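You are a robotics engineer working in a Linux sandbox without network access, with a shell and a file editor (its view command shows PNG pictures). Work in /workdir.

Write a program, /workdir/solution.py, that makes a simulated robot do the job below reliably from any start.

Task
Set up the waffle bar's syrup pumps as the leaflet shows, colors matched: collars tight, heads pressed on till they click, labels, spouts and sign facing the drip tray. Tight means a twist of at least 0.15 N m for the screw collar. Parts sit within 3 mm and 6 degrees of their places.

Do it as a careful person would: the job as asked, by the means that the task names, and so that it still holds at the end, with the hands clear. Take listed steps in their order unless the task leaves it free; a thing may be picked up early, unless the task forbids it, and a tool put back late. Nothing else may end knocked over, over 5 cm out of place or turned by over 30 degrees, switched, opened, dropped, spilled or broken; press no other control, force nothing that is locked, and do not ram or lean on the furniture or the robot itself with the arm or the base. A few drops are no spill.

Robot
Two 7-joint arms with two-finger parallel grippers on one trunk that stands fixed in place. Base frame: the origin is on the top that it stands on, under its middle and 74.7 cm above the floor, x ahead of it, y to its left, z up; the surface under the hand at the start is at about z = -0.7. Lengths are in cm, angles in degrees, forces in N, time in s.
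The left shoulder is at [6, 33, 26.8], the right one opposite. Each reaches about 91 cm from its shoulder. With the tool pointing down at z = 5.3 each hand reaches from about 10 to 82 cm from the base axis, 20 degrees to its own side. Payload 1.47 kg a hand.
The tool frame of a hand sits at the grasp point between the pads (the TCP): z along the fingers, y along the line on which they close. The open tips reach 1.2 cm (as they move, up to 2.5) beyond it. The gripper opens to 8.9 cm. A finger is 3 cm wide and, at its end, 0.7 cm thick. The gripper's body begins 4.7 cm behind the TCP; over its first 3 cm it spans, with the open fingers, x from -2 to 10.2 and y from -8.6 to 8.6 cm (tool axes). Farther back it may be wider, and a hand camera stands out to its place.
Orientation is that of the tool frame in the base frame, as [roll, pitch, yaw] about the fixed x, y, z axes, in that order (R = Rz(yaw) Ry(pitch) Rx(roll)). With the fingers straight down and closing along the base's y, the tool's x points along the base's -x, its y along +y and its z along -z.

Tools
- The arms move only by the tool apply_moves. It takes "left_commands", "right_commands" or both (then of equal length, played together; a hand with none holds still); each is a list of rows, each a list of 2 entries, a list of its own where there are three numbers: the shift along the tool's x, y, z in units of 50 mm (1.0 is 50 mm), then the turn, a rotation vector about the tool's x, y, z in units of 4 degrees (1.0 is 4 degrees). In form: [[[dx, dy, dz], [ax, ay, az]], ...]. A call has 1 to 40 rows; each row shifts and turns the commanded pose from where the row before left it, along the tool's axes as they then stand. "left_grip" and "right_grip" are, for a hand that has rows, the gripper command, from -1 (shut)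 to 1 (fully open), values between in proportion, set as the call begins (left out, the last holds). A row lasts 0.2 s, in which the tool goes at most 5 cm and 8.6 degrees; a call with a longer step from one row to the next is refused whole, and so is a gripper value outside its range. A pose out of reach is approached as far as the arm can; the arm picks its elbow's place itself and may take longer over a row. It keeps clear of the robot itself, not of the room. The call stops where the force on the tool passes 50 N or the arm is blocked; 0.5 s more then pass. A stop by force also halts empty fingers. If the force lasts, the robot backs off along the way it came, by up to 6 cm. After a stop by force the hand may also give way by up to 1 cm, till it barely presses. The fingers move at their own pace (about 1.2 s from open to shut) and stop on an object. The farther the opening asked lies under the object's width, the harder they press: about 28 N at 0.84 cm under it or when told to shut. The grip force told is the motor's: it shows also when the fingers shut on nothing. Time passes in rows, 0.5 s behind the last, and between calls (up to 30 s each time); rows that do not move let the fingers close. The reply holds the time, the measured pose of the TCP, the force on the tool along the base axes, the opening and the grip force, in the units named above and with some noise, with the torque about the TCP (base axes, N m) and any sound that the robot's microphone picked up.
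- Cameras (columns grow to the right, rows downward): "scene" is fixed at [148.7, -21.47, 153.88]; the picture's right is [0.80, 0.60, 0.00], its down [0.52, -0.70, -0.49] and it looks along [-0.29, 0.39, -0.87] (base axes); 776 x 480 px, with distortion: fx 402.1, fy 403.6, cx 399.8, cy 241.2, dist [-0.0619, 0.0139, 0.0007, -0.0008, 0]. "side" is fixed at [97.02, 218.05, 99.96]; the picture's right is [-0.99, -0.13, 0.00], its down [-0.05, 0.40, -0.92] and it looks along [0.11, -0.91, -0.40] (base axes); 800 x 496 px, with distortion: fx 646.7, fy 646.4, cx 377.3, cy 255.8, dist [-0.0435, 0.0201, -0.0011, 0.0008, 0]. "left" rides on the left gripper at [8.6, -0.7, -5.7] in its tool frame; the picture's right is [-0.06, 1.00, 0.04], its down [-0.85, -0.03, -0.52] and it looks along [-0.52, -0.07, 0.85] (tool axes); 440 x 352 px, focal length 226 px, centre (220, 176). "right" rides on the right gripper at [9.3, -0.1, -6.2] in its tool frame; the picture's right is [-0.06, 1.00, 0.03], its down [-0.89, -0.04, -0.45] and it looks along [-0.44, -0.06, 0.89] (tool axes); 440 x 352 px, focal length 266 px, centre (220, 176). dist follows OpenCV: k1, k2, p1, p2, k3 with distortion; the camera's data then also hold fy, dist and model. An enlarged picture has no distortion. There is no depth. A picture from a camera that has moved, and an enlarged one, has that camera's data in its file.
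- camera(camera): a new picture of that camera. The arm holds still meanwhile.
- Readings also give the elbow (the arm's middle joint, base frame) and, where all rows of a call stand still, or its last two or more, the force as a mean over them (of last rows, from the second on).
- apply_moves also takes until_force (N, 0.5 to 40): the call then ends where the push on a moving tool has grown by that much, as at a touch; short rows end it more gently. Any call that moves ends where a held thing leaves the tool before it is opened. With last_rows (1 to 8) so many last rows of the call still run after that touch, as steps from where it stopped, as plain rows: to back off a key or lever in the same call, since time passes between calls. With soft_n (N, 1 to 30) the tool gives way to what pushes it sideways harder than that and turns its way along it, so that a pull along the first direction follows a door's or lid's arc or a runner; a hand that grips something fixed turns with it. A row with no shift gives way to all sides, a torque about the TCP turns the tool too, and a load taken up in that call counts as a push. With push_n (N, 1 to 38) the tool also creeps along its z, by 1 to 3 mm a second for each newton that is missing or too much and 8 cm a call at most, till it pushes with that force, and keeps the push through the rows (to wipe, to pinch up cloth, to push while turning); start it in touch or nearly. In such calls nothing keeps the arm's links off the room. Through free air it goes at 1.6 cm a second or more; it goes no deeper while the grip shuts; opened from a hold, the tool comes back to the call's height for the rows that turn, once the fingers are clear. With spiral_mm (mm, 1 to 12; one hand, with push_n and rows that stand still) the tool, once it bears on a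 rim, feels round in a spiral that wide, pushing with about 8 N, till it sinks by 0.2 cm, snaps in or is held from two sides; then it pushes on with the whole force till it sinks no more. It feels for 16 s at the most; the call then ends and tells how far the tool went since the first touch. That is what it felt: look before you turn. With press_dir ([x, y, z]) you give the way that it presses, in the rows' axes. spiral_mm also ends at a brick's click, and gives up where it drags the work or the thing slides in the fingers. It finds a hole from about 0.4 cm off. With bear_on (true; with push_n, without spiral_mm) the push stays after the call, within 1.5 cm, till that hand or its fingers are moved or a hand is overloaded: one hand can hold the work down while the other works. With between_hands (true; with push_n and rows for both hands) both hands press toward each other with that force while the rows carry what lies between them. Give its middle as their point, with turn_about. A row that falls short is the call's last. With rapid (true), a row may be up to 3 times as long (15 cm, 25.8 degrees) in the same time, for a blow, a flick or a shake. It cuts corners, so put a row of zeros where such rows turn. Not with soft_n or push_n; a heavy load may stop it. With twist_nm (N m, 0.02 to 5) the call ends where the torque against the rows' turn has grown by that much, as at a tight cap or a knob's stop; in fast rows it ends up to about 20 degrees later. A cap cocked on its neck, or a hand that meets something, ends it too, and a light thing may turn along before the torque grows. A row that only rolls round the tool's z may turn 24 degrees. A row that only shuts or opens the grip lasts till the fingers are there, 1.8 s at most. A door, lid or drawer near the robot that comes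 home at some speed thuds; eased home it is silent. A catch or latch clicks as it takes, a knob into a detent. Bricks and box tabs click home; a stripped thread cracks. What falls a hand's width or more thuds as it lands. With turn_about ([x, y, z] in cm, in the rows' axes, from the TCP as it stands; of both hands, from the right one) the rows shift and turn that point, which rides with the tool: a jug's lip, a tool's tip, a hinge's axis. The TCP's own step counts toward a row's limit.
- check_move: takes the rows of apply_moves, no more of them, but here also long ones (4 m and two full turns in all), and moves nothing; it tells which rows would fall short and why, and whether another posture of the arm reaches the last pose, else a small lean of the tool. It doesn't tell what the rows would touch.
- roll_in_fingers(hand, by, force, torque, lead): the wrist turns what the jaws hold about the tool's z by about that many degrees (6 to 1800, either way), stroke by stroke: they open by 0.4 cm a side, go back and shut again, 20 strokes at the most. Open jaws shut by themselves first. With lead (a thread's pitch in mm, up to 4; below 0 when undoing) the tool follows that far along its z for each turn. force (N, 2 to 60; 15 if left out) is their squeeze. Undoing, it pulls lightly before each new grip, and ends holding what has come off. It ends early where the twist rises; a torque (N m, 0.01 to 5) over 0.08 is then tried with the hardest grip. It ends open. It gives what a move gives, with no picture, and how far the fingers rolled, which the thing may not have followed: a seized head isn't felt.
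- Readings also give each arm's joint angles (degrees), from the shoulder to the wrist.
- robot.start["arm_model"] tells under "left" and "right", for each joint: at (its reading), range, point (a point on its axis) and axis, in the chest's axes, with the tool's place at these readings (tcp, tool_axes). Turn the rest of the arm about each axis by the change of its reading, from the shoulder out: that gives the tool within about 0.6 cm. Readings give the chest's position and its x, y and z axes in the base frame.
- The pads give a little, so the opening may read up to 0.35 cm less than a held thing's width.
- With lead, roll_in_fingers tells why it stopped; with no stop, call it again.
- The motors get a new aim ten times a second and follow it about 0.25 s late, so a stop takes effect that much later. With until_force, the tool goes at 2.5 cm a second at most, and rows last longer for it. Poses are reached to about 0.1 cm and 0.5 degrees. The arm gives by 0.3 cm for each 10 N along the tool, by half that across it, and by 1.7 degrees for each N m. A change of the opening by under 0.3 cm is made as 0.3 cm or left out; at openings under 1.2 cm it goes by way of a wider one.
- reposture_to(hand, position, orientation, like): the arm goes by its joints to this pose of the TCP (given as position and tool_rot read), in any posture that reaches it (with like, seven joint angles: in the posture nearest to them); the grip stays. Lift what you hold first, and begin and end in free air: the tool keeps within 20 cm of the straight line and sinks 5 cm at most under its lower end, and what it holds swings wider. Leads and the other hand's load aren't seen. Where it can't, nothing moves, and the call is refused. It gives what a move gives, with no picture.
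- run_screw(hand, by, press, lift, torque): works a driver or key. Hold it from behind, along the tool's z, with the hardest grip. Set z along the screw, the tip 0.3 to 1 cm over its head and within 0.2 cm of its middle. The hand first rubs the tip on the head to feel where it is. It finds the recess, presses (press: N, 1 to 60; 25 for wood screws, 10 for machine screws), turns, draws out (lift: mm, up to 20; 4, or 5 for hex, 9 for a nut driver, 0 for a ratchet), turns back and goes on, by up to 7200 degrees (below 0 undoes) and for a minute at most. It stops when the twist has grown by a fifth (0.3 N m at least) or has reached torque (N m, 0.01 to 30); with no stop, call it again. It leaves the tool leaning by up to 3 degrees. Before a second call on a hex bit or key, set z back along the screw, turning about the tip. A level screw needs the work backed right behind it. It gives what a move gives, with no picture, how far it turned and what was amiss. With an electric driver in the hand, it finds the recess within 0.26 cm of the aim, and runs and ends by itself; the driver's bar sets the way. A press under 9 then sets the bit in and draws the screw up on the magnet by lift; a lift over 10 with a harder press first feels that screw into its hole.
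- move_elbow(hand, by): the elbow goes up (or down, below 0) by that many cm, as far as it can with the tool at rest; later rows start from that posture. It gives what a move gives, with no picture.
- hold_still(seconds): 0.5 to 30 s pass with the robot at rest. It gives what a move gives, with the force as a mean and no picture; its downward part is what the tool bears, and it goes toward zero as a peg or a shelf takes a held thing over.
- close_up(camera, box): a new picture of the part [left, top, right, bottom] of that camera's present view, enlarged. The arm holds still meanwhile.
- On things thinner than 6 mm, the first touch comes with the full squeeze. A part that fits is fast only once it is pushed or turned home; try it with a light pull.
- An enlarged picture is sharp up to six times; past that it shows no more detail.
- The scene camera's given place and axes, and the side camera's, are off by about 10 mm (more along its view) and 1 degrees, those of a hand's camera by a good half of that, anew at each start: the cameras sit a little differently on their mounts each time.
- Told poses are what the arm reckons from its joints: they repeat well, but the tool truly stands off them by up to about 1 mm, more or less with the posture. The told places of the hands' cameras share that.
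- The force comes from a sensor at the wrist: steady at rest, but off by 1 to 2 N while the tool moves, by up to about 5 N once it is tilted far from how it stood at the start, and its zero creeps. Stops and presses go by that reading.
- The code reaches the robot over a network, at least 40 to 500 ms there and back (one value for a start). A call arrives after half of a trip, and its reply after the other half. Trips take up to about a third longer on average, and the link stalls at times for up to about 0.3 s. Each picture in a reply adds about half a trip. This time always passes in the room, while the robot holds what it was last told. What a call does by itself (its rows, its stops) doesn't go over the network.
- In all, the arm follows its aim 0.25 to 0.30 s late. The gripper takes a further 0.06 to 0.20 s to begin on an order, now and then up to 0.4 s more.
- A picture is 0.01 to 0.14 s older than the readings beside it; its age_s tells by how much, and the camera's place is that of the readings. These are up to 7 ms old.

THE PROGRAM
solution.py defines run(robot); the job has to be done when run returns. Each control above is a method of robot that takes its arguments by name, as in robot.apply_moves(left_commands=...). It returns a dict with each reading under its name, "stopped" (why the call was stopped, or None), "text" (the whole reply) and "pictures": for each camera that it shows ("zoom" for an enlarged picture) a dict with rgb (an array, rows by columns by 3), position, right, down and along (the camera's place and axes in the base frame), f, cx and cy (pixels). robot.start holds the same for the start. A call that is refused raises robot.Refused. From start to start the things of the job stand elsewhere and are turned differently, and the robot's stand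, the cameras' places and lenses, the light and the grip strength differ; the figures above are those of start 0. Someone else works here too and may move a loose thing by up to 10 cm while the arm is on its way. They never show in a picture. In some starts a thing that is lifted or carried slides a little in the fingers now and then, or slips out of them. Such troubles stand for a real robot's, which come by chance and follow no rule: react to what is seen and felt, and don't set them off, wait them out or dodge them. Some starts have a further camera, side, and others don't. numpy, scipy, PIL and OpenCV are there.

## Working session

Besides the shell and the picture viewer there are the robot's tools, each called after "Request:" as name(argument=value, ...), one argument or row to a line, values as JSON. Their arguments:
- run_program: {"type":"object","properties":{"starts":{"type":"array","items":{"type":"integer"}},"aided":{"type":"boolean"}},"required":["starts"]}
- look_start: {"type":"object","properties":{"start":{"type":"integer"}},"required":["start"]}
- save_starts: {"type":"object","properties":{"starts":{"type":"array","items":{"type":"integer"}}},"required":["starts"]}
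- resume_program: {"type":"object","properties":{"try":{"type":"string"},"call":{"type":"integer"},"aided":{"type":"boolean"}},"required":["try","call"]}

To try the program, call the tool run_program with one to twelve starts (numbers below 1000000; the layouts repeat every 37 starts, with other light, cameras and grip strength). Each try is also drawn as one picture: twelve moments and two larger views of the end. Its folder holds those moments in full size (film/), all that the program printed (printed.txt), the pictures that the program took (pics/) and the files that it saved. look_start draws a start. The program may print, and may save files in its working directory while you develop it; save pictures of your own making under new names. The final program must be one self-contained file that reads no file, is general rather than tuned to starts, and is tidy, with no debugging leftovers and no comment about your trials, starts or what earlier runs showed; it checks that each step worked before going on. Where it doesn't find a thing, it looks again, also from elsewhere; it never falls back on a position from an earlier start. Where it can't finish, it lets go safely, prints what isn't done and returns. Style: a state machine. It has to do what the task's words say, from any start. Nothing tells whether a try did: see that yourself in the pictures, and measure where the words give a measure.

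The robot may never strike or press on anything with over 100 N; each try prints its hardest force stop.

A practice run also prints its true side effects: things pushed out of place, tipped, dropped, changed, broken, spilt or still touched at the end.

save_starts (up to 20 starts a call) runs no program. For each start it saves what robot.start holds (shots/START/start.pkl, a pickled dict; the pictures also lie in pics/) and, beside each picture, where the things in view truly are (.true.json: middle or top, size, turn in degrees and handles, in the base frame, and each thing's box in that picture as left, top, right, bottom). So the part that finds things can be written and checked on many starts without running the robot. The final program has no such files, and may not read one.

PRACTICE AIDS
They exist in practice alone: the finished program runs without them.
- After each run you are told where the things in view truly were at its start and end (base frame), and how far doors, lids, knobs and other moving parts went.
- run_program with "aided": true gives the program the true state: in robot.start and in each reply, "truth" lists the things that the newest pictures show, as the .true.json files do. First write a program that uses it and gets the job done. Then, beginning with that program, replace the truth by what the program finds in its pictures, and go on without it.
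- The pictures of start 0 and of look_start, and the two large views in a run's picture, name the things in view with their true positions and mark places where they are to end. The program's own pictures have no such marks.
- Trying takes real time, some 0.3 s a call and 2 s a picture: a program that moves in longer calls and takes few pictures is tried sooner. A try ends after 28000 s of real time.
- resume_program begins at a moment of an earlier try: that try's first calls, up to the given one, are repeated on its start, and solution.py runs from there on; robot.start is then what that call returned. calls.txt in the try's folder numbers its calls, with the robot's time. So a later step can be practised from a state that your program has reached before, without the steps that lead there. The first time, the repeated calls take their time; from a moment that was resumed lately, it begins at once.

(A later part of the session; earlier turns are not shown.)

```bash
cd /workdir && sed -n 1,330p src/p8_job.py
```

```text
# ------------------------------------------------------------------ the workplace

class Fitting:
    """How a part goes home.

    Its seat is so high over the board. It may touch from the entry above that, is in once it is no higher than snug,
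    may be let drop by a little, and may be turned by any of the spins.
    """

    def __init__(self, height, entry, snug, drop=0.0, spins=(0,)):
        self.height, self.entry, self.snug, self.drop, self.spins = height, entry, snug, drop, spins


FITTINGS = {"tray": Fitting(0.7, 0.7, 0.42, drop=0.3, spins=(0, 180)),
            "grate": Fitting(1.9, 0.6, 0.52, drop=0.45, spins=(0, 180)),
            "crock": Fitting(1.2, 2.6, 0.7),
            "barrel": Fitting(3.6, 6.6, 0.7, spins=ALL_ROUND),
            "collar": Fitting(9.3, 4.5, 1.0, spins=ALL_ROUND),
            "head": Fitting(12.35, 1.45, 1.15),
            "sign": Fitting(1.8, 2.0, 1.2)}
STOCK = [("sign", None, 1), ("grate", None, 1), ("tray", None, 1),
         *((name, colour, 1) for name in ("head", "crock") for colour in COLOURS), ("collar", None, 3), ("barrel", None, 3)]
TABLE = np.array([(18, -66), (82, 70)])
PATCHES = [((x, y), (x + 32, y + 34)) for x in (18, 50) for y in (-66, -32, 2, 36)]
SURVEY = [(38, 46, 42, -8, 80), (48, 22, 32, -90, 60), (70, 6, 30, 180, 55), (60, 14, 42, 180, 85),
          (58, 42, 42, 180, 80), (46, 42, 42, 180, 80), (40, -2, 32, 0, 72), (38, 22, 42, 8, 80)]
TRIES, TWIST = 7, 0.25


class Place:
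    """Where in the caddy one part has to end, and the place that it sits on."""

    def __init__(self, name, caddy, spot, colour=None, base=None):
        self.name, self.caddy, self.base, self.fitting = name, caddy, base, FITTINGS[name]
        self.title, self.colour = f"{colour} pump's {name}" if colour else name, None if KINDS[name].paint else colour
        self.spot = shift(*spot, self.fitting.height)
        self.part, self.secured, self.done, self.tries, self.failed = None, False, False, 0, []

    @property
    def seat(self):
        seat = self.caddy.pose @ self.spot
        if self.base and self.base.done:
            seat[:2, 3] = carry(self.base.part.pose, self.base.part.shape.corners[:, 2].max() * Z)[:2]
        return seat

    def misfit(self):
        """How far the part is off this place: sideways, up or down, and turned."""
        shape, pose, seat = self.part.shape, self.part.pose, self.seat
        turned = angle(pose[:3, 2], Z)
        if self.fitting.spins is not ALL_ROUND:
            turned = min(gap(seat @ turn(spin * Z), pose)[1] for spin in self.fitting.spins)
        return (np.linalg.norm((carry(pose, shape.middle * Z) - carry(seat, shape.middle * Z))[:2]),
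                np.abs(carry(pose, shape.corners) - carry(seat, shape.corners))[:, 2].max(), turned)

    def holds(self):
        """Whether the part sits here as it should."""
        return bool(np.all(np.array(self.misfit()) < (0.45, 0.35, 4.0 if self.name == "head" else 5.5)))

    def bears(self):
        """Whether a collar or a head is on its pump, if not yet home."""
        aside = np.linalg.norm((self.part.pose - self.seat)[:2, 3])
        return (self.name in ("collar", "head") and aside < 0.7 and angle(self.part.pose[:3, 2], Z) < 12
                and abs((self.part.pose - self.seat)[2, 3]) < self.fitting.snug)


def surroundings(thing, margin):
    """Points that enclose a thing with a margin."""
    corners = carry(thing.pose, thing.shape.corners)
    return np.vstack([corners + margin * way for way in (X, -X, Y, -Y)])


def area_round(spot, reach):
    return np.clip([spot[:2] - reach, spot[:2] + reach], *TABLE) + [[-1], [1]]


def sprinkle(thing):
    """A few points all over a thing."""
    return carry(thing.pose, thing.shape.skin[::len(thing.shape.skin) // 50])


class Workplace:
    """The arms and what is known to stand on the table, with the means to get about and to look."""

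    def __init__(self, robot):
        readings = dict(robot.start)
        self.robot, self.arms = robot, [Arm(robot, side, readings) for side in ("right", "left")]
        self.arm, self.board, self.caddy = self.arms[0], shift(42, 0, 0) @ turn(90 * Z), None
        self.things, self.ghosts, self.places, self.views = [], [], [], []

    def other(self, arm):
        return self.arms[arm is self.arms[0]]

    def named(self, name):
        return [thing for thing in self.things if thing.name == name]

    def besides(self, *left_out, arms=True):
        """The known things but for these, the arms' pedestals, and the other arm."""
        return ([thing for thing in self.things if thing not in left_out] + (self.other(self.arm).body() if arms else [])
                + [Thing("pedestal", PEDESTAL, shift(*arm.shoulder)) for arm in self.arms])

    def obstacles(self, *left_out, arms=True):
        return Obstacles(self.board, self.besides(self.arm.held, *left_out, arms=arms))

    def travel(self, *poses):
        """Goes to the first of these poses that there is a way to."""
        for pose in poses:
            with contextlib.suppress(NoWay):
                return self.arm.travel(pose, self.obstacles())
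        raise NoWay(f"the {self.arm.side} arm has no free way")

    def park(self):
        rests = [shift(36, 58 * self.arm.outward, z) @ turn(spin * Z) @ DOWN for z in (30, 40) for spin in (-90, 90)]
        if min(gap(self.arm.aim, rest)[0] for rest in rests) > 3:
            self.travel(*sorted(rests, key=lambda rest: sum(gap(self.arm.aim, rest))))

    def use(self, arm):
        """Goes on with this arm, with the other one out of its way."""
        self.arm = self.other(arm)
        self.park()
        self.arm = arm

    def nearer(self, point):
        return self.arms[int(point[1] > -4 * self.arm.outward)]

    def look(self, points, framed, distance, earlier=(), front=None, subject=None):
        """A view of some points from a new side, enlarged to what is framed."""
        if not self.arm.held and self.arm.width < OPEN - 0.5:
            self.arm.line(shift(z=max(CRUISE - self.arm.height(self.obstacles(), self.arm.aim), 0)) @ self.arm.aim)
            self.arm.grip(OPEN)
        self.travel(*plan_looks(self.arm, points, distance, self.obstacles(), self.besides(subject, self.arm.held), earlier, front))
        return self.arm.shoot(framed)

    def look_at(self, thing, earlier, front=None):
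        return self.look(sprinkle(thing), surroundings(thing, 4), 19 + 0.6 * thing.shape.radius, earlier, front, thing)

    def look_round(self, spot, count=3):
        """Some wide views of the table round a spot."""
        views = []
        while len(views) < count:
            views.append(self.look(box((-8, 0, 8), (-8, 0, 8), [self.board[2, 3] + 2]) + [*spot, 0], None, 27, views))
        return views

    def tour(self, offset):
        """Views of the whole table, from both hands."""
        views = []
        for arm in self.arms:
            self.use(arm)
            for x, y, z, bearing, height in SURVEY:
                with contextlib.suppress(NoWay):
                    self.travel(arm.facing(eye_at((x, (y + offset) * arm.outward, z), (bearing + 2 * offset) * arm.outward, height, 0)))
                    if arm.width < OPEN - 0.5:
                        arm.grip(OPEN)
                    views.append(arm.shoot())
        return views

    def calibrate(self, views):
        """Finds the caddy, and sets the cameras' places right by it and their colours by the board."""
        lenses, best = [arm.lens for arm in self.arms], NOTHING
        for lens in lenses:
            lens.reset()
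        for _, pose in distinct(search("caddy", None, views, [], self.board, [TABLE]))[:4]:
            for lens in lenses:
                lens.reset()
            for reach in (3, 1.5, 1, 0.5):
                pose, share = fit(CADDY, pose, views, reach=reach, slack=(3, 3, 2, 0.01, 0.01, 5), lenses=lenses)
            best = cheaper(best, (1 - share, pose, [lens.offset for lens in lenses]))
        if best[0] > 0.58:
            raise Trouble("the caddy was not found")
        self.board, self.caddy = best[1], Thing("caddy", CADDY, best[1])
        self.things = [self.caddy, Thing("holders", HOLDERS, self.board)]
        wood = carry(self.board, box(range(-37, 43, 2), range(-27, 5, 2), [0]))
        for lens, offset in zip(lenses, best[2]):
            lens.offset = offset
            colours = np.vstack([view.colours(wood[view.shows(wood, self.things)]) for view in views if view.lens is lens])
            lens.cast = np.float32(np.median(colours, 0) - np.log([225, 200, 150]))

    def lacking(self):
        """The sorts of parts of which some are not known, and how many."""
        known = [(thing.name, thing.colour) for thing in self.things]
        return [(name, colour, count - known.count((name, colour))) for name, colour, count in STOCK
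                if known.count((name, colour)) < count]

    def note(self, name, colour, count, views, areas, guesses=(), least=POSSIBLE):
        """Adds the likeliest things of a sort in these views to the known ones."""
        found = [(score * 0.6 ** sum(np.linalg.norm(ghost.middle - thing.middle) < 2.5 for ghost in self.ghosts if ghost.name == name), thing)
                 for score, pose in search(name, colour, views, self.things, self.board, areas, guesses)
                 for thing in [Thing(name, KINDS[name].shape, pose, colour, score < SURE)]]
        for score, thing in sorted(found, key=lambda each: -each[0]):
            within = not areas or np.all((TABLE[0] < thing.middle[:2]) & (thing.middle[:2] < TABLE[1]))
            if count and score > least and within and outside(self.named(name), sprinkle(thing), 0.3).mean() > 0.75:
                self.things.append(thing)
                count -= 1

    def note_lacking(self, views):
        """Adds the parts that are lacking, as far as these views show them in their holders or on the table."""
        racks = {"barrel": [self.board @ shift(*tube) @ shift(z=0.3) for tube in TUBES], "sign": [self.board @ shift(*STAND)]}
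        for least, areas in ((SURE, [TABLE]), (SURE, [TABLE]), (POSSIBLE, PATCHES)):
            for name, colour, count in self.lacking():
                self.note(name, colour, count, views, areas, racks.get(name, ()), least)

    def refine(self, part, views):
        """Fits a part to these views; one that nearly stands upright does so, and a round one keeps its spin."""
        others, corners = self.besides(part), part.shape.corners
        slips = np.arange(-5, 6) / 2 if part.name in ("tray", "grate") else [0]
        fits = [fit(part.shape, part.pose @ shift(slip), views, others, 0.4) for slip in slips]
        pose = fits[np.argmax([share - 0.005 * abs(slip) for slip, (_, share) in zip(slips, fits)])][0]
        upright = frame((0, 0, 0), pose[:3, 0], Z)
        upright = placed(upright, carry(pose, part.shape.middle) - carry(upright, part.shape.middle))
        if part.shape.stray(pose, upright) < 0.14 + part.shape.radius / 120:
            pose, _ = fit(part.shape, upright, views, others, 0.3, (1, 1, 1, 0.01, 0.01, 15))
            lift = over_floor(self.board, carry(pose, corners)).min()
            pose = shift(z=-lift * (abs(lift) < 0.3)) @ pose
        part.pose = frame(pose[:3, 3], part.pose[:3, 0], pose[:3, 2]) if FITTINGS[part.name].spins is ALL_ROUND else pose

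    def examine(self, part, least):
        """Looks closely at a part from several sides, twice if it lies off the middle; one that isn't there is forgotten."""
        self.use(self.nearer(part.middle))
        for _ in range(2):
            self.views, spot = [], part.middle
            while len(self.views) < 3:
                self.views.append(self.look_at(part, self.views))
            score, pose = search(part.name, part.colour, self.views, self.besides(part), self.board,
                                 [area_round(spot, part.shape.radius)], [part.pose], tumbles=4)[0]
            if score < least:
                self.things.remove(part)
                self.ghosts.append(part)
                return False
            part.pose, part.doubtful = pose, False
            if np.linalg.norm(part.middle - spot) < 2.5:
                break
        self.refine(part, self.views)
        return True

    def follow_caddy(self, views, areas=()):
        """Keeps track of the caddy, which may slide, and of what sits in it."""
        caddy, others = self.caddy, self.besides(self.caddy)
        if sum(len(view.outline(CADDY, caddy.pose, others)) for view in views) < 60:
            return
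        poses = [pose for _, pose in distinct(search("caddy", None, views, others, self.board, areas, [caddy.pose]))[:4]] if areas else [caddy.pose]
        pose, share = max((fit(CADDY, shift(z=self.board[2, 3] - pose[2, 3]) @ pose, views, others, 0.8, (1, 1, 0.001, 0.01, 0.01, 3))
                           for pose in poses), key=lambda each: each[1])
        if share < 0.25:
            raise Trouble("the caddy is not where it was")
        if np.any(np.array(gap(pose, caddy.pose)) > (0.18, 0.8)):
            move = pose @ inverse(caddy.pose)
            for thing in [caddy] + [place.part for place in self.places if place.done]:
                thing.pose = move @ thing.pose

    def review_hold(self):
        """Looks whether the part has slid in the fingers, and allows for that."""
        arm, part = self.arm, self.arm.held
        slide = arm.imprint.slide(arm.shoot(surroundings(part, 1.5)), reach_of_tips(arm.width))
        if slide is not None:
            arm.hold = slide @ arm.hold
            part.pose = arm.pose @ arm.hold
        return slide is not None


# ------------------------------------------------------------------ the job

class Job(Workplace):
    """The state machine: each state is a method that gives the next one."""

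    def __init__(self, robot):
        super().__init__(robot)
        self.place, self.grasp, self.opening, self.aside, self.lie, self.goal = None, None, OPEN, False, None, None
        self.setbacks = self.tours = self.inspections = 0

    def run(self):
        state = self.survey
        while state:
            try:
                state = state()
            except (Trouble, self.robot.Refused, ValueError, LookupError) as trouble:
                print(f"{self.place.title if self.place else 'survey'}: {trouble}")
                self.setbacks += 1
                if self.place:
                    self.place.tries += 1
                state = None if state == self.finish else self.finish if self.setbacks > 45 else self.recover
        missing = [place.title for place in self.places if not place.done] if self.places else ["everything"]
        print(f"Not done: {', '.join(missing)}." if missing else "The syrup pumps are set up.")

    def next_tour(self):
        self.tours += 1
        return self.tour((9, 0, 5, -6)[self.tours % 4])

    def survey(self):
        """Finds the caddy, the leaflet behind it and the parts."""
        views = self.next_tour()
        self.calibrate(views)
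        behind = [self.board @ shift(x, y, -0.8) @ turn(spin * Z) for x in range(-10, 11, 4) for y in (17, 20, 23, 26) for spin in (-6, 0, 6)]
        self.note("leaflet", None, 1, views, (), behind)
        for arm, leaflet in itertools.product(self.arms, self.named("leaflet")):
            arm.chain.mind(leaflet)
        self.note("sign", None, 1, views, (), [self.board @ shift(*STAND)])
        self.note_lacking(views)
        return self.read_labels

    def read_labels(self):
        """Reads which colour belongs in which pocket, and lists the places in the leaflet's order."""
        caddy, views, lead = self.caddy, [], 0.0
        patches = [box(x + np.linspace(-3.1, 3.1, 20), [-4.02], np.linspace(2.8, 3.6, 4)) for x in POCKETS]
        points = carry(caddy.pose, np.vstack(patches))
        while lead < 0.2:
            if len(views) > 3:
                raise Trouble("the caddy's labels can't be read")
            views.append(self.look(points, None, 24, views, -caddy.pose[:3, 1]))
            shares = [{colour: wears(colour, caddy.pose, patch, views, self.besides(caddy)) or 0 for colour in COLOURS} for patch in patches]
            *_, (second, _), (first, order) = sorted((sum(share[colour] for share, colour in zip(shares, order)), order)
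                                                     for order in itertools.permutations(COLOURS))
            lead = first - second
        tray = Place("tray", caddy, RECESS)
        self.places, row = [tray, Place("grate", caddy, RECESS, None, tray)], [None] * 3
        for name in ("crock", "barrel", "collar", "head"):
            row = [Place(name, caddy, (x, 0), colour, base) for x, colour, base in zip(POCKETS, order, row)]
            self.places += row
        self.places.append(Place("sign", caddy, SLOT))
        return self.take_stock

    def take_stock(self):
        """Looks closely at the doubtful parts, and for the lacking ones, since they may be in the way."""
        for part in sorted(self.things, key=lambda thing: -thing.middle[1]):
            if part.doubtful and part.name in FITTINGS:
                part.doubtful = False
                self.examine(part, LIKELY)
        return self.seek if self.lacking() and self.tours < 3 else self.choose

    def seek(self):
```

```bash
cd /workdir && sed -n 331,650p src/p8_job.py
```

```text
        """Looks over the whole table again for the lacking parts, and in among the holders."""
        views = self.next_tour()
        self.note_lacking(views + self.look_round(carry(self.board, np.mean(TUBES, 0))[:2], 5))
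        return self.take_stock

    def choose(self):
        """Takes the next place of the leaflet's present step, and a part for it."""
        waiting = [place for place in self.places if not place.done]
        if not waiting:
            return self.inspect if self.inspections < 2 else self.finish
        self.place = place = min((each for each in waiting if each.name == waiting[0].name), key=lambda each: each.tries // 3)
        if place.tries > TRIES + 1:
            return self.finish
        taken = [each.part for each in self.places]
        loose = [thing for thing in self.things if (thing.name, thing.colour) == (place.name, place.colour) and thing not in taken]
        place.part = place.part or max(loose, key=lambda thing: thing.middle[2], default=None)
        place.tries += not place.part
        return self.locate if place.part else self.seek

    def locate(self):
        """Sees exactly how the part lies."""
        place, part = self.place, self.place.part
        if not self.examine(part, LIKELY * 0.9 ** place.tries):
            return self.trace
        while part.name in MARKS:
            part.pose, sure = marked_way(part, self.views, self.besides(part))
            if sure:
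                break
            if len(self.views) > 5:
                raise Trouble("the part's front can't be seen")
            self.views.append(self.look_at(part, self.views, -part.pose[:3, 1]))
        if place.bears() and not (place.secured and place.holds()):
            return self.tighten if part.name == "collar" else self.aim_spout
        place.done = place.holds()
        return self.choose if place.done else self.plan

    def trace(self):
        """Looks for a part round where it last was."""
        place, spot = self.place, np.clip(self.place.part.middle[:2], *TABLE)
        place.part, place.secured = None, False
        self.note(place.name, place.colour, 1, self.look_round(spot), [area_round(spot, 16)])
        raise Trouble("the part is not where it was")

    def plan(self):
        """Chooses the arm and the grasp: to set the part in, else to lay it elsewhere if that helps, else to hand it over."""
        place, part = self.place, self.place.part
        if place.fitting.spins is ALL_ROUND:
            part.pose = frame(part.pose[:3, 3], Z + 0.01 * X, part.pose[:3, 2])
        obstacles, bare = self.obstacles(part, arms=False), self.obstacles(*self.things, arms=False)
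        lowest = carry(part.pose, part.shape.corners)[:, 2].min()
        handy = Thing(part.name, part.shape, shift(*(self.caddy.middle - part.middle)[:2], self.board[2, 3] - lowest) @ part.pose)

        def setting(arm, grasp):
            return plan_place(arm, inverse(grasp.pose), grasp.width, place, obstacles)[0]

        def passing(arm, grasp):
            return plan_meeting(arm, self.other(arm), inverse(grasp.pose), grasp.width, place, obstacles)[0]

        def shifting(arm, grasp):
            return np.linalg.norm(grasp.pose[:3, 3] - part.shape.middle) / 3

        def purposes():
            yield setting
            ill_placed = plan_pick(self.arm, handy, GRASPS[part.name], bare, [], setting)[0] < np.inf
            yield from (shifting, passing) if ill_placed else (passing, shifting)

        for purpose in purposes():
            grasps = GRASPS[part.name] + PASSES.get(part.name, []) * (purpose is not setting)
            for arm in (self.arm, self.other(self.arm)):
                cost, self.grasp, self.opening = plan_pick(arm, part, grasps, obstacles, place.failed, purpose)
                if cost < np.inf:
                    self.use(arm)
                    self.aside = purpose is shifting
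                    return self.pick
        self.opening = OPEN
        raise Trouble("there is no way to grasp the part")

    def pick(self):
        """Makes sure that the part is still there, grasps it and lifts it."""
        arm, part, grasp = self.arm, self.place.part, self.grasp
        hover = grasp.pose @ shift(z=min(carry(inverse(grasp.pose), part.shape.corners)[:, 2].min(), 0) - 4)
        arm.grip(max(self.opening, 5))
        self.place.failed.append(part.pose @ grasp.pose)
        self.travel(part.pose @ hover)
        view, others = arm.shoot(surroundings(part, 2)), self.besides(part)
        pose, share = fit(part.shape, part.pose, [view], others, 0.6, (0.5, 0.5, 0.03, 0.5, 0.5, 3))
        _, before = fit(part.shape, part.pose, self.views, others, 0.2)
        if share < (0.3 if part.name == "collar" else 0.6) * 0.85 ** self.place.tries * before or gap(pose, part.pose)[0] > 0.5:
            self.place.failed.pop()
            raise Trouble("the part is not where it was")
        if view.lens is self.views[0].lens:
            self.refine(part, self.views + [view])
        else:
            part.pose = pose
        self.lie, self.place.secured = part.pose, False
        self.seize(hover)
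        self.place.failed.pop()
        if arm.line(shift(z=3.5) @ arm.aim, 0.5, until_force=20):
            arm.line(shift(z=-gap(arm.pose, self.lie @ grasp.pose)[0]) @ arm.aim, 0.5, until_force=20)
            self.let_go()
            raise Trouble("the part is caught")
        return self.put_down if self.aside else self.carry_over

    def seize(self, hover):
        """Moves in on the part from a pose beside it and shuts the fingers on it."""
        arm, part, grasp = self.arm, self.place.part, self.grasp
        goal = part.pose @ grasp.pose
        arm.grip(self.opening)
        arm.line(part.pose @ hover)
        if arm.line(goal, 0.3, until_force=5):
            if gap(arm.pose, goal)[0] > 0.3:
                raise Trouble("the fingers met something")
            arm.line(arm.aim @ shift(z=-0.15))
        arm.grip(0)
        if abs(arm.width - grasp.width) > min(0.3, 0.6 * grasp.width):
            raise Trouble("the fingers did not get the part")
        arm.held, arm.held_width = part, arm.width
        arm.hold = shift(*(inverse(arm.pose) @ goal)[:3, 3] * (1, 0, 1)) @ inverse(grasp.pose)
        arm.imprint = Imprint(part.shape, arm.hold, arm.shoot(surroundings(part, 1.5)))

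    def carry_over(self):
        """Brings the part over its place and lines it up by the hand's camera."""
        arm, place, self.arm.heard = self.arm, self.place, ""
        for _ in range(4):
            cost, spin, opening = plan_place(arm, arm.hold, arm.held_width, place, self.obstacles())
            if cost == np.inf:
                return self.hand_over
            over = turn(spin * Z) @ shift(z=place.fitting.entry + 1.5)
            self.travel(place.seat @ over @ inverse(arm.hold))
            self.follow_caddy([arm.shoot()])
            if not self.review_hold():
                break
        self.goal, self.opening = place.seat @ turn(spin * Z), opening
        arm.line(shift(z=place.fitting.entry + 0.7) @ self.goal @ inverse(arm.hold), 0.3, until_force=5)
        return self.insert

    def hand_over(self):
        """Passes the part to the other hand, which takes it so that it can be set in."""
        giver, taker, part = self.arm, self.other(self.arm), self.place.part
        cost, pose, self.grasp = plan_meeting(giver, taker, giver.hold, giver.held_width, self.place, self.obstacles(arms=False))
        if cost == np.inf:
            return self.put_down
        self.travel(pose @ inverse(giver.hold))
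        self.review_hold()
        self.arm, self.opening, hover = taker, self.grasp.width + 1.4, self.grasp.pose @ shift(z=-7)
        taker.grip(OPEN)
        self.travel(part.pose @ hover)
        view = taker.shoot(surroundings(part, 2))
        part.pose, share = fit(part.shape, part.pose, [view], self.besides(part), 0.6, (0.2, 0.2, 0.05, 0.3, 0.3, 2), taker.pose)
        giver.rows([STILL], giver.aim)
        self.seize(hover)
        giver.held, self.lie = None, self.place.seat
        giver.grip(giver.width + 1.2)
        giver.line(giver.aim @ shift(z=-8), 1.0)
        self.use(taker)
        return self.carry_over

    def put_down(self):
        """Lays the held part on a free spot of the board, to be grasped anew."""
        arm, obstacles, shape = self.arm, self.obstacles(), self.arm.held.shape
        tool, self.opening = self.lie @ inverse(arm.hold), arm.held_width + 1.2
        middle = carry(self.lie, shape.middle)
        self.place.tries += 1
        spots = carry(self.board, box(range(-32, 40, 3), range(-22, 3, 3), [middle[2] - self.board[2, 3] + 1 - arm.height(obstacles, tool)]))
        tools = [shift(*spot - middle) @ tool for spot in spots]
        costs = (strain_up_to(CRUISE, arm, tools, obstacles) + np.linalg.norm(spots - middle, axis=1) / 20
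                 + 4 * ramp(obstacles.tree.query(spots)[0], 11, 4) + [9 * ramp(arm.room(obstacles, each), 2, 1) for each in tools])
        self.travel(*(shift(z=CRUISE - 1) @ tools[i] for i in np.argsort(costs)[:5]))
        self.set_free()
        return self.choose

    def set_free(self):
        """Lowers the held part until it bears, and lets go."""
        self.arm.line(shift(z=-0.6 - self.arm.height(self.obstacles(), self.arm.aim)) @ self.arm.aim, 0.2, until_force=4)
        self.let_go()

    def let_go(self):
        """Opens the fingers and draws them back."""
        arm = self.arm
        arm.held = None
        arm.grip(max(self.opening, arm.width + 0.6))
        arm.line(arm.aim @ shift(z=-5), 1.0)

    def above_seat(self):
        return self.arm.held.pose[2, 3] - self.goal[2, 3]

    def insert(self):
        """Lowers the part into its place, feeling for the opening where it lands on the rim."""
        arm, place, snug = self.arm, self.place, self.place.fitting.snug
        arm.line(shift(z=-0.5) @ self.goal @ inverse(arm.hold), 0.12, until_force=4)
        if self.above_seat() > snug:
            felt = arm.rows([STILL] * 4, push_n=10, spiral_mm=4, press_dir=list(-arm.pose[2, :3]))
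            if self.above_seat() > snug + 0.4 * ("sank" in str(felt)) and "snap" not in arm.heard:
                raise Trouble("the part does not go in")
        pose = place.part.pose
        if place.name == "head":
            arm.bear_down(16)
            place.secured = "snap" in arm.heard
        self.let_go()
        place.part.pose = placed(self.goal, (*pose[:2, 3], self.goal[2, 3]))
        return self.check if place.secured else {"collar": self.tighten, "head": self.press}.get(place.name, self.check)

    def over_pump(self, tips, width):
        """The easiest pose with the tool straight down on the part's axis and its fingertips so high over the seat."""
        spot = shift(*self.place.part.pose[:2, 3], self.place.seat[2, 3] + tips + reach_of_tips(width))
        tools = [spot @ turn(spin * Z) @ DOWN for spin in ALL_ROUND]
        return tools[np.argmin(strain(self.arm, tools, self.obstacles()) + [gap(tool, self.arm.aim)[1] / 90 for tool in tools])]

    def tighten(self):
        """Screws the collar down until the twist rises; one that came tight too soon is undone first."""
        arm, place = self.arm, self.place
        tool, self.opening = self.over_pump(0.95, 3.73), 5.5
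        arm.grip(self.opening)
        self.travel(shift(z=5) @ tool)
        if arm.line(tool, 0.4, until_force=5):
            raise Trouble("the fingers met something")
        for by in [-360] * place.secured + [540] * 3:
            reply = arm.call("roll_in_fingers", hand=arm.side, by=by, force=15, torque=TWIST if by > 0 else 3 * TWIST, lead=3 * np.sign(by))
            place.secured = by > 0 and "rose to the torque" in str(why_stopped(reply))
            if place.secured:
                break
        self.let_go()
        if not place.secured:
            raise Trouble("the collar does not come tight")
        return self.check

    def aim_spout(self):
        """Turns a head on its stem until its spout faces the tray."""
        arm, place, part = self.arm, self.place, self.place.part
        if place.misfit()[2] > 3:
            part.pose, self.opening = frame(part.pose[:3, 3], part.pose[:3, 0], Z), 5.0
            grasps = GRASPS["head"][:2]
            self.grasp = grasps[np.argmin(strain(arm, [part.pose @ grasp.pose for grasp in grasps], self.obstacles()))]
            hover = shift(z=5) @ self.grasp.pose
            self.travel(part.pose @ hover)
            self.seize(hover)
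            arm.held, part.pose = None, placed(place.seat, part.pose[:3, 3])
            arm.line(part.pose @ inverse(arm.hold), twist_nm=0.3)
            self.let_go()
        return self.press

    def press(self):
        """Presses on the head with the shut fingertips until it clicks."""
        arm, place, self.arm.heard = self.arm, self.place, ""
        tool = self.over_pump(2.1, 0)
        arm.grip(0)
        self.travel(shift(z=3) @ tool)
        if not arm.line(tool, 0.15, until_force=4):
            raise Trouble("the head is not on its stem")
        arm.bear_down(20 if place.secured else 41)
        arm.line(shift(z=5) @ tool, 1.0)
        place.secured = place.secured or "snap" in arm.heard or place.tries > 2
        if not place.secured:
            raise Trouble("the head does not click")
        return self.check

    def check(self):
        """Looks whether the part sits at its place."""
        place, part, views, wide = self.place, self.place.part, [], []
        while len(views) < 2:
            views.append(self.look_at(part, views, None if views else -self.caddy.pose[:3, 1]))
            wide.append(self.arm.shoot())
        self.follow_caddy(wide)
        others = self.besides(part)
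        score, part.pose = search(part.name, part.colour, views, others, self.board, (), [part.pose, placed(part.pose, place.seat[:3, 3])])[0]
        self.refine(part, views)
        marked, sure = marked_way(part, views, others) if part.name in MARKS else (part.pose, True)
        if score < POSSIBLE or not place.holds() or sure and gap(marked, part.pose)[1] > 45:
            raise Trouble("the part does not sit right")
        place.done = True
        return self.choose

    def inspect(self):
        """Looks once more whether all parts still sit at their places."""
        self.inspections += 1
        points, views = np.vstack([sprinkle(place.part)[::10] for place in self.places]), []
        for side in (-1, 0, 1):
            views.append(self.look(points, points, 28, views, self.caddy.pose[:3, :3] @ (side, -1, 1)))
        self.follow_caddy(views)
        for place in self.places:
            pose, share = fit(place.part.shape, place.part.pose, views, self.besides(place.part), 0.6, (0.2, 0.2, 0.2, 1, 1, 5))
            hidden = place.name in ("tray", "barrel")
            place.done = hidden or share > 0.15 and place.part.shape.stray(pose, place.part.pose) < 0.5
        return self.finish if all(place.done for place in self.places) else self.choose

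    def recover(self):
        """Gets clear after a setback."""
        if not self.places:
            return self.survey if self.setbacks < 4 else self.finish
        arm = self.arm
        if not arm.held and arm.room(self.obstacles(), arm.pose) < 1.2:
            self.let_go()
        if self.other(arm).held:
            self.use(self.other(arm))
            return self.put_down
        if not arm.held:
            return self.choose
        spot = self.caddy.middle[:2]
        if self.place.tries % 2 and self.place.tries < TRIES:
            self.follow_caddy(self.look_round(spot), [area_round(spot, 26)])
            return self.carry_over
        return self.put_down

    def finish(self):
        """Lets go of what is held and takes both hands out of the way."""
        for self.arm in (self.arm, self.other(self.arm)):
            if self.arm.held:
                self.set_free()
            self.park()


def run(robot):
    Job(robot).run()
```

```bash
cd /workdir && python dev/sum.py '027*' 2>&1 | cut -c1-230 | head -150; cat dev/tr.sh; cat dev/wrap.py; cat dev/full.py
```

```text
# 027_start196 Not done: sign. mem 303 calls 952 pics 322 real 3161s cpu 322s
    70 tray:  SLID 0.52 0.76 vs grasp [0.08 0.01 0.45] [-0.  -0.7  0.6] ERR[-0.01  0.04 -0.17] tilt 0.7/1 yaw -89.0
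    112 grate: spiral
    122 grate/check:  the part does not sit right
    210 blue crock:  SLID 0.21 0.82 vs grasp [-0.02 -0.    0.76] [-0.   0.3  0.2] ERR[ 0.02 -0.05 -0.06] tilt 0.4/0 yaw 91.0
    313 blue barrel/carry_over: {'stopped': 'the held thing left the tool', 'heard': 'thud'}
    313 blue barrel/carry_over:  the part slipped out of the fingers
    484 red collar/trace:  the part is not where it was
    496 red collar/trace:  the part is not where it was
    496 red collar: seek
    552 red collar/trace:  the part is not where it was
    552 red collar: seek
    825 sign/carry_over: {'stopped': 'the held thing left the tool', 'heard': 'thud', 'stopped (right hand)': 'the held thing left the tool'}
    825 sign/carry_over:  the part slipped out of the fingers
    843 sign/plan:  there is no way to grasp the part
    862 sign/locate:  the part's front can't be seen
    881 sign/plan:  there is no way to grasp the part
    893 sign/locate:  the part's front can't be seen
    912 sign/locate:  the part's front can't be seen
    925 sign/locate:  the part's front can't be seen
    938 sign/locate:  the part's front can't be seen
    951 sign/locate:  the part's front can't be seen
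# 027_start197 Not done: grate. mem 250 calls 827 pics 238 real 2906s cpu 255s
    80 grate/pick:  the part is not where it was
    112 grate: spiral
    112 grate/insert:  the part does not go in
    112 grate: put_down
    150 grate: spiral
    150 grate/insert:  the part does not go in
    150 grate: put_down
    191 grate/check:  the part does not sit right
    215 grate: spiral
    225 grate/check:  the part does not sit right
    249 grate: spiral
    283 orange crock: spiral
    815 grate/pick:  the fingers met something
    826 grate/plan:  there is no way to grasp the part
# 027_start198 Not done: blue pump's barrel, orange pump's collar, blue pump's collar, red pump's collar, orange pump's head, blue pump's head, red pump's head, sign. mem 301 calls 496 pics 151 real 1584s cpu 212s
    43 None: seek
    144 grate: spiral
    304 blue barrel: put_down
    330 blue barrel/carry_over: REFUSED . ] [16. 29.  5. 91. 53. 97. 53.] it found no way there; nothing moved
    332 blue barrel/carry_over: REFUSED . ] [16. 29.  5. 91. 53. 97. 53.] it found no way there; nothing moved
    334 blue barrel/carry_over: REFUSED 6.  26.   5.  87.  54. 101.  57.] it found no way there; nothing moved
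    336 blue barrel/carry_over: REFUSED 6.  24.   5.  81.  56. 106.  64.] it found no way there; nothing moved
    336 blue barrel/carry_over:  the left arm has no free way
    336 blue barrel: put_down
    360 red barrel/carry_over: {'heard': 'thud'}
    361 red barrel/carry_over: {'stopped': 'the held thing left the tool', 'heard': 'thud', 'stopped (left hand)': 'the held thing left the tool'}
    361 red barrel/carry_over:  the part slipped out of the fingers
    424 blue barrel/carry_over: REFUSED . ] [16. 29.  5. 91. 53. 97. 53.] it found no way there; nothing moved
    426 blue barrel/carry_over: REFUSED . ] [16. 29.  5. 91. 53. 97. 53.] it found no way there; nothing moved
    428 blue barrel/carry_over: REFUSED 6.  26.   5.  87.  54. 101.  57.] it found no way there; nothing moved
    429 blue barrel/carry_over: REFUSED 5.  25.   6.  71.  58. 111.  72.] it found no way there; nothing moved
    429 blue barrel/carry_over:  the left arm has no free way
    429 blue barrel: put_down
    454 blue barrel/carry_over: REFUSED .9] [16. 29.  5. 91. 53. 97. 53.] it found no way there; nothing moved
    456 blue barrel/carry_over: REFUSED .9] [16. 29.  5. 91. 53. 97. 53.] it found no way there; nothing moved
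    458 blue barrel/carry_over: REFUSED 6.  26.   5.  87.  54. 101.  57.] it found no way there; nothing moved
    459 blue barrel/carry_over: REFUSED 5.  25.   6.  71.  58. 111.  72.] it found no way there; nothing moved
    459 blue barrel/carry_over:  the left arm has no free way
    459 blue barrel: put_down
    484 blue barrel/carry_over: REFUSED . ] [16. 29.  5. 91. 53. 97. 53.] it found no way there; nothing moved
# 027_start200 The syrup pumps are set up. mem 252 calls 696 pics 198 real 2338s cpu 168s
    94 grate: spiral
    128 orange crock: spiral
    159 blue crock:  SLID 0.19 0.75 vs grasp [-0.02  0.01  1.08] [ 0.1  0.6 -0.3] ERR[-0.02 -0.07 -0.05] tilt 0.7/1 yaw 90.0
    452 orange head/carry_over: {'stopped': 'the held thing left the tool'}
    452 orange head/carry_over:  the part slipped out of the fingers
    479 orange head: hand_over
    482 orange head:  SLID 0.29 0.53 vs grasp [0.2  0.01 5.  ] [ 112.2 -138.7   -1.9] ERR[-0.02 -0.06  0.04] tilt 92.0/91 yaw -133.0
    679 sign: spiral
# 027_start201 The syrup pumps are set up. mem 304 calls 882 pics 273 real 3117s cpu 252s
    58 tray:  SLID 0.51 0.8 vs grasp [0.12 0.04 0.43] [-0.  -1.4 -0.5] ERR[-0.04 -0.15 -0.05] tilt 1.4/3 yaw -88.0
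    99 grate: spiral
    109 grate/check:  the part does not sit right
    142 grate/check:  the part does not sit right
    148 grate/plan:  there is no way to grasp the part
    172 grate: spiral
    198 orange crock/pick: {'stopped': 'the held thing left the tool'}
    198 orange crock/pick:  the part slipped out of the fingers
    298 red crock: spiral
    328 orange barrel/carry_over: {'stopped': 'the held thing left the tool', 'heard': 'thud', 'stopped (left hand)': 'the held thing left the tool'}
    328 orange barrel/carry_over:  the part slipped out of the fingers
    344 orange barrel/trace:  the part is not where it was
    360 orange barrel: put_down
    423 red barrel:  SLID 0.13 0.31 vs grasp [-0.18  0.    0.16] [-0.   1.6  0.1] ERR[ 0.09  0.   -0.21] tilt 1.7/4 yaw -68.0
    486 orange collar/trace:  the part is not where it was
    538 blue collar/trace:  the part is not where it was
    538 blue collar: seek
    682 orange head:  SLID 0.06 0.46 vs grasp [-0.21  0.01 -0.23] [-0.1  1.5 -6.3] ERR[-0.23 -0.11  0.07] tilt 1.4/3 yaw 99.0
    865 sign: spiral
# 027_start204 Not done: red pump's barrel, orange pump's collar, blue pump's collar, red pump's collar, orange pump's head, blue pump's head, red pump's head, sign. mem 305 calls 871 pics 374 real 2969s cpu 810s
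    55 None: seek
    104 None: seek
    213 grate: spiral
    337 orange barrel/pick:  the fingers met something
    411 red barrel: seek
    462 red barrel: seek
    519 red barrel: seek
    570 red barrel: seek
    621 red barrel: seek
    670 red barrel: seek
    720 red barrel: seek
    770 red barrel: seek
    821 red barrel: seek
# 027_start205 Not done: grate, orange pump's crock, blue pump's crock, red pump's crock, orange pump's barrel, blue pump's barrel, red pump's barrel, orange pump's collar, blue pump's collar, red pump's collar, orange pump's head
    61 tray: spiral
    88 grate: put_down
    112 grate: put_down
    136 grate: put_down
    137 grate/put_down: {'stopped': 'the held thing left the tool'}
    137 grate/put_down:  the part slipped out of the fingers
    163 grate: put_down
    187 grate: put_down
    211 grate: put_down
    235 grate: put_down
    259 grate: put_down
# 027_start206 The syrup pumps are set up. mem 252 calls 815 pics 242 real 2730s cpu 200s
    80 grate/pick:  the part is not where it was
    112 grate: spiral
    122 grate/check:  the part does not sit right
    152 grate: spiral
    162 grate/check:  the part does not sit right
    183 grate:  SLID 0.27 0.97 vs grasp [-0.07  0.    0.54] [ 0.1 -0.  -0.2] ERR[0.01 0.04 0.11] tilt 0.2/0 yaw 84.0
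    283 red crock/carry_over: {'stopped': 'the held thing left the tool'}
    283 red crock/carry_over:  the part slipped out of the fingers
    299 red crock/trace:  the part is not where it was
    319 red crock: put_down
    347 red crock/carry_over: REFUSED 5.  -5.  -1. 131. -38.  45. -96.] it found no way there; nothing moved
    352 red crock:  SLID 0.26 0.72 vs grasp [0.52 0.   0.55] [-0.  -1.5  0.1] ERR[-0.02 -0.01  0.04] tilt 1.5/2 yaw 84.0
    357 red crock:  SLID 0.31 0.72 vs grasp [0.72 0.   1.04] [-0.  -2.4  0. ] ERR[-0.02 -0.04 -0.01] tilt 1.1/2 yaw 85.0
    365 red crock: spiral
    502 orange collar: spiral
    542 blue collar: spiral
    652 orange head/press: {'stopped': 'the force on the tool passed its limit at 50 N (the readings are from after the stop)', 'heard': 'snap'}
# 027_start207 The syrup pumps are set up. mem 253 calls 650 pics 191 real 2166s cpu 165s
    58 tray:  SLID 0.48 0.61 vs grasp [ 0.03  0.   -0.16] [ 0.  -0.7 -0.4] ERR[ 0.01 -0.02  0.14] tilt 0.8/0 yaw 89.0
    99 grate: spiral
    230 orange barrel:  SLID 0.24 0.44 vs grasp [-0.04 -0.   -0.01] [-0.   0.9 -0. ] ERR[-0.02  0.05  0.21] tilt 0.9/0 yaw -9.0
    516 blue head:  SLID 0.44 0.53 vs grasp [-0.11  0.   -0.05] [-0.   0.4 -0.2] ERR[-0.08 -0.03 -0.03] tilt 0.6/0 yaw 89.0
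# 027_start208 The syrup pumps are set up. mem 251 calls 629 pics 185 real 2116s cpu 163s
    95 grate: spiral
    196 red crock: spiral
# 027_start209 Not done: red pump's collar, orange pump's head, blue pump's head, red pump's head, sign. mem 251 calls 512 pics 165 real 1807s cpu 184s
    95 grate: spiral
    130 orange crock: spiral
    294 red barrel/carry_over: REFUSED 2.  -14.  131.   63.   82. -130.] it found no way there; nothing moved
    296 red barrel/carry_over: REFUSED 2.  -14.  131.   63.   82. -130.] it found no way there; nothing moved
    301 red barrel:  SLID 0.29 0.49 vs grasp [-0.06 -0.01  0.23] [-0.   0.8 -0.2] ERR[-0.03  0.04  0.1 ] tilt 0.8/2 yaw -24.0
#!/bin/bash
# tr.sh RUN a b [width] [all]: trace lines of calls a..b
awk -v a=$2 -v b=$3 '$1>=a && $1<=b' /workdir/runs/$1/trace.txt | ( [ -n "$5" ] && grep -v "\.pic" || grep -v "^ *[0-9]* *\.\(pic\|[lr]\)" ) | sed -E "s/\{'until_force': ([0-9]+)\}/u\1/; s/\{'push_n.*0\]\}/SPIRAL/; s/'stopped': //; s/  +/ /g; s/ pump's//; s/\[ /[/g" | cut -c1-${4:-170}


# ================= DEV WRAPPER (not part of the final program) =================
import pickle, os, sys, time, traceback, copy
np.set_printoptions(precision=2, suppress=True, linewidth=220)
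MID = dict(caddy=(3.75,-3.85,1.9), tray=(0,0,.9), grate=(0,0,.7), sign=(0,0,5), crock=(0,0,4.5), barrel=(0,0,5.1), collar=(0,0,.8), head=(0,-2,1.25), leaflet=(0,0,13.25))
class Dev: fits = []; n = 0; out = None; truth = {}; job = None; t0 = time.time(); pics = 0
def log(*a):
    print(f'{Dev.n:4d}', *a, file=Dev.out or sys.stdout, flush=True)
def pv(T): return f"{T[:3,3].round(2)} z{T[:3,2].round(2)} yaw{np.degrees(np.arctan2(T[1,0],T[0,0])):.1f}"
def terr(name, pose):
    m = carry(pose, np.array(MID[name], float))
    ts = [t for t in Dev.truth.values() if t['name'].split()[-1] == name]
    if not ts: return ''
    t = min(ts, key=lambda t: np.linalg.norm(m - t['centre']))
    return f"ERR{(m - t['centre']).round(2)} tilt {angle(pose[:3,2], Z):.1f}/{t['tilt']} yaw {t['yaw']}"
class Recorder:
    def __init__(self, robot):
        self._r, self.start, self.Refused = robot, robot.start, robot.Refused
        self._k = 0; self._dump(('start', {}, robot.start))
    def _dump(self, item):
        name, kw, r = item
        if isinstance(r, dict):
            self._rd = {**self.__dict__.get('_rd', {}), **{k: v for k, v in r.items() if k.startswith(('left_', 'right_'))}}; r = {**self._rd, **r}
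        if isinstance(r, dict) and r.get('pictures'):
            r = dict(r); r['pictures'] = {k: {**p, 'rgb': cv2.imencode('.jpg', np.ascontiguousarray(p['rgb']), [cv2.IMWRITE_JPEG_QUALITY, 98, cv2.IMWRITE_JPEG_SAMPLING_FACTOR, cv2.IMWRITE_JPEG_SAMPLING_FACTOR_444])[1]} for k, p in r['pictures'].items()}
        with open('calls.pkl', 'ab') as f: pickle.dump((Dev.n, name, kw, r), f)
    def __getattr__(self, name):
        if name.startswith('_'): raise AttributeError(name)
        def call(**kw):
            Dev.n += 1
            opts = {k: (np.round(v, 2).tolist() if not isinstance(v, str) else v) for k, v in kw.items() if 'commands' not in k and k not in ('box', 'like', 'camera', 'hand', 'position', 'orientation')}
            try: r = getattr(self._r, name)(**kw)
            except self.Refused as e:
                log('   REFUSED', name, opts, np.round(kw.get('position', 0), 1), np.round(kw.get('like', 0)), e); self._dump((name, kw, str(e))); raise
            self._dump((name, kw, r))
            if name == 'close_up':
                Dev.pics += 1; Dev.truth = dict(enumerate(r.get('truth') or []))
                log('   .pic', kw['camera'])
            else:
                side = kw.get('hand') or ('left' if 'left_commands' in kw else 'right')
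                extra = {k: v for k, v in r.items() if k not in ('pictures','text','truth','t','chest position','chest axes','arm_model') and not k.startswith(('left_','right_')) and 'joints allow' not in k and v is not None and k != 'stops so far'}
                extra = {k: (v.split('hand): ')[-1].split('; the comm')[0].replace('the force on the tool changed by as much as was asked', 'TOUCH') if isinstance(v, str) else v) for k, v in extra.items() if not k.startswith('stopped in')}
                if name != 'check_move': log('   ' + ('!' if extra or set(opts) - {side + '_grip', 'until_force'} else '.') + side[0], name[:5], len(kw.get(side + '_commands', [])), opts or '', r.get(side + '_position'), r.get(side + '_tool_rot'), 'F', r.get(side + '_force'), 'w', r.get(side + '_gripper_width'), extra or '')
            return r
        return call
def snapshot(job, name):
    st = dict(name=name, n=Dev.n)
    shapes = {id(k.shape): n for n, k in KINDS.items()}; shapes[id(HOLDERS)] = 'holders'
    class P(pickle.Pickler):
        def persistent_id(self, o):
            if isinstance(o, Shape) and id(o) in shapes: return ('shape', shapes[id(o)])
            if o is job.robot: return ('robot', 0)
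            if o is job.arms[0].readings: return ('readings', 0)
            if isinstance(o, View): return ('view', (getattr(o, 'n', 0), job.arms[1].lens is o.lens))
            if isinstance(o, Fitting): return ('fitting', [n for n, f in FITTINGS.items() if f is o][0])
    import types; m = sys.modules.setdefault(Arm.__module__, types.ModuleType(Arm.__module__)); m.__dict__.update({k: globals()[k] for k in ('Thing','Lens','Arm','Chain','Place','Grasp','Shape','Imprint')})
    import io; b = io.BytesIO(); P(b).dump(job.__dict__); st['job'] = b.getvalue()
    with open('states.pkl', 'ab') as f: pickle.dump(st, f)
def records(path):
    out = []
    with open(path, 'rb') as f:
        while True:
            try: out.append(pickle.load(f))
            except Exception: return out
            if isinstance(out[-1], tuple) and isinstance(out[-1][3], dict) and 'left_position' not in out[-1][3]:
                out[-1][3].update({k: v for k, v in [o for o in out[:-1] if isinstance(o[3], dict)][-1][3].items() if k.startswith(('left_', 'right_'))})
def decode(r):
    if isinstance(r, dict) and r.get('pictures'):
        r = dict(r); r['pictures'] = {k: {**p, 'rgb': cv2.imdecode(p['rgb'], 1)} for k, p in r['pictures'].items()}
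    return r
def view_of(rec, arm):
    n, name, kw, r = rec; r = decode(r); side = kw['camera']
    v = View(r['pictures']['zoom'], arm.lens, arm.mount, r[side+'_gripper_width']); v.n = n; v.truth = r.get('truth'); return v
def restore(folder, n, robot, readings):
    import io
    st = [s for s in records(folder + '/states.pkl') if s['n'] <= n]
    st = [s for s in st if s['n'] == st[-1]['n']][0]
    calls = {c[0]: c for c in records(folder + '/calls.pkl')}; views = []
    class U(pickle.Unpickler):
        def find_class(self, module, name):
            return globals()[name] if name in ('Thing','Lens','Arm','Chain','Place','Grasp','Shape','Imprint') else super().find_class(module, name)
        def persistent_load(self, p):
            k, v = p
            if k == 'view':
                if v[0] not in calls: return None
                views.append((View.__new__(View), v)); return views[-1][0]
            return {'shape': lambda: HOLDERS if v == 'holders' else KINDS[v].shape, 'robot': lambda: robot, 'readings': lambda: readings, 'fitting': lambda: FITTINGS[v]}[k]()
    job = Job.__new__(Job); job.__dict__.update(U(io.BytesIO(st['job'])).load())
    for v, (k, left) in views: v.__dict__.update(view_of(calls[k], job.arms[int(left)]).__dict__)
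    for arm in job.arms:
        if not hasattr(arm.chain, 'shy'):
            arm.chain.shy = 24.0
            for t in job.things:
                if t.name == 'leaflet': arm.chain.mind(t)
    Dev.job = job
    return job, st
def spy(owner, name, after):
    f = owner[name] if isinstance(owner, dict) else getattr(owner, name)
    def g(*a, **k):
        t = time.process_time(); r = f(*a, **k); after(r, time.process_time() - t, *a, **k); return r
    if isinstance(owner, dict): owner[name] = g
    else: setattr(owner, name, g)
def state_spy(name):
    f = getattr(Job, name)
    def g(self):
        log(f'== {name} [{self.place and self.place.title}] {self.arm.side} {time.time() - Dev.t0:.0f}s')
        if Dev.out: snapshot(self, name)
        try: return f(self)
        except Trouble as e: log('TROUBLE', e); raise
        except Exception as e: log('TROUBLE EXC', traceback.format_exc()); raise
    setattr(Job, name, g)
for _n in 'survey read_labels choose seek trace locate plan pick carry_over insert tighten press check recover finish hand_over put_down inspect take_stock aim_spout'.split():
    if hasattr(Job, _n): state_spy(_n)
def _search(r, t, name, colour, *a, **k):
    d = distinct(r)[:4]
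    log(' search', name, colour or '', [round(float(s), 2) for s, _ in d], pv(r[0][1]) if r else '', terr(name, r[0][1]) if r else '', f'{t:.1f}s')
spy(globals(), 'search', _search)
spy(globals(), 'plan_pick', lambda r, t, arm, part, *a: log(' plan_pick', arm.side, f'{r[0]:.1f}', r[1] and pv(part.pose @ r[1].pose), r[2], f'{t:.1f}s'))
spy(globals(), 'marked_way', lambda r, t, *a: log(' marked', pv(r[0]), r[1]))
spy(Arm, 'shoot', lambda r, t, *a: setattr(r, 'n', Dev.n))
spy(Arm, 'travel', lambda r, t, *a: t > 3 and log(' slow travel', f'{t:.1f}s'))
spy(Job, 'refine', lambda r, t, self, part, *a: log(' refine', part.name, pv(part.pose), terr(part.name, part.pose)))
spy(Job, 'review_hold', lambda r, t, self, *a: log(' hold', 'SLID' if r else '', Dev.fits[-1], max(Dev.fits[-28:-1]), 'vs grasp', (self.arm.hold @ self.grasp.pose)[:3,3].round(2), turn_between(np.eye(4), self.arm.hold @ self.grasp.pose).round(1), terr(self.arm.held.name, self.arm.held.pose)))
spy(Job, 'above_seat', lambda r, t, *a: log(' above', round(r, 2)))
spy(Place, 'misfit', lambda r, t, *a: log(' misfit', np.round(r, 2)))
def _fit(r, t, shape, pose, views, *a, **k):
    who = sys._getframe(2).f_code.co_name
    if who == '<genexpr>': who = sys._getframe(3).f_code.co_name
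    if who in ('slide', 'trial'): Dev.fits = Dev.fits[-30:] + [round(float(r[1]), 2)]
    elif who == 'follow_caddy': log('   caddy', len(views), f'share {r[1]:.2f}', (r[0] - pose)[:2,3].round(2), f'{gap(pose, r[0])[1]:.1f} stray {CADDY.stray(pose, r[0]):.2f}', terr('caddy', r[0]))
    elif who not in ('settled', 'refine'): log('   fit', who, len(views), f'share {r[1]:.2f}', (carry(r[0], shape.middle) - carry(pose, shape.middle)).round(2), f'{gap(pose, r[0])[1]:.1f}')
spy(globals(), 'fit', _fit)
def run(robot):
    Dev.out = open('trace.txt', 'w')
    if RESUME: Dev.n = RESUME[1]
    robot = Recorder(robot)
    try:
        if RESUME:
            job, st = restore('/workdir/runs/' + RESUME[0], RESUME[1], robot, dict(robot.start))
            first = getattr(job, RESUME[2] if len(RESUME) > 2 else st['name'])
            def once(): del job.survey; return first
            job.survey = once
        else: job = Job(robot)
        Dev.job = job
        job.run()
    except Exception:
        log(traceback.format_exc()); print(traceback.format_exc()[-600:])
    import resource
    print(f'mem {resource.getrusage(0).ru_maxrss // 1024} calls {Dev.n} pics {Dev.pics} real {time.time() - Dev.t0:.0f}s cpu {time.process_time():.0f}s')
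"""src + dev wrapper, importable offline."""
import glob, sys
sys.path.insert(0,'/workdir')
_src = '\n'.join(open(f).read() for f in sorted(glob.glob('/workdir/src/p*.py'))) + '\nRESUME=None\n' + open('/workdir/dev/wrap.py').read()
open('/workdir/tmp/full.py','w').write(_src)
exec(compile(_src, '/workdir/tmp/full.py', 'exec'))
Dev.out = None; _log = log
def log(*a):
    if Dev.out: _log(*a)
from dev.mont import montage
def draw(view, things, others=(), scale=2, colour=(0,255,0)):
    im = cv2.resize(view.rgb, None, fx=scale, fy=scale, interpolation=cv2.INTER_CUBIC)
    for t in things:
        w = view.outline(t.shape, t.pose, [o for o in others if o is not t])
        for p in view.project(carry(t.pose, t.shape.points[w]))[0] * scale - 0.5:
            cv2.circle(im, tuple((p * 16).astype(int)), 12, colour, -1, cv2.LINE_AA, 4)
    return im
def load(run, n):
    """job as it was at the last state change at or before call n, and the calls."""
    folder = '/workdir/runs/' + run
    calls = {c[0]: c for c in records(folder + '/calls.pkl')}
    st = [s for s in records(folder + '/states.pkl') if s['n'] <= n][-1]
    readings = {}
    for k in sorted(calls):
        if k <= st['n'] and isinstance(calls[k][3], dict): readings.update(calls[k][3])
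    job, st = restore(folder, n, None, readings)
    return job, calls, st
def pics(job, calls, a, b):
    return [view_of(calls[k], job.arms[calls[k][2]['camera'] == 'left']) for k in sorted(calls) if a <= k <= b and calls[k][1] == 'close_up']
```

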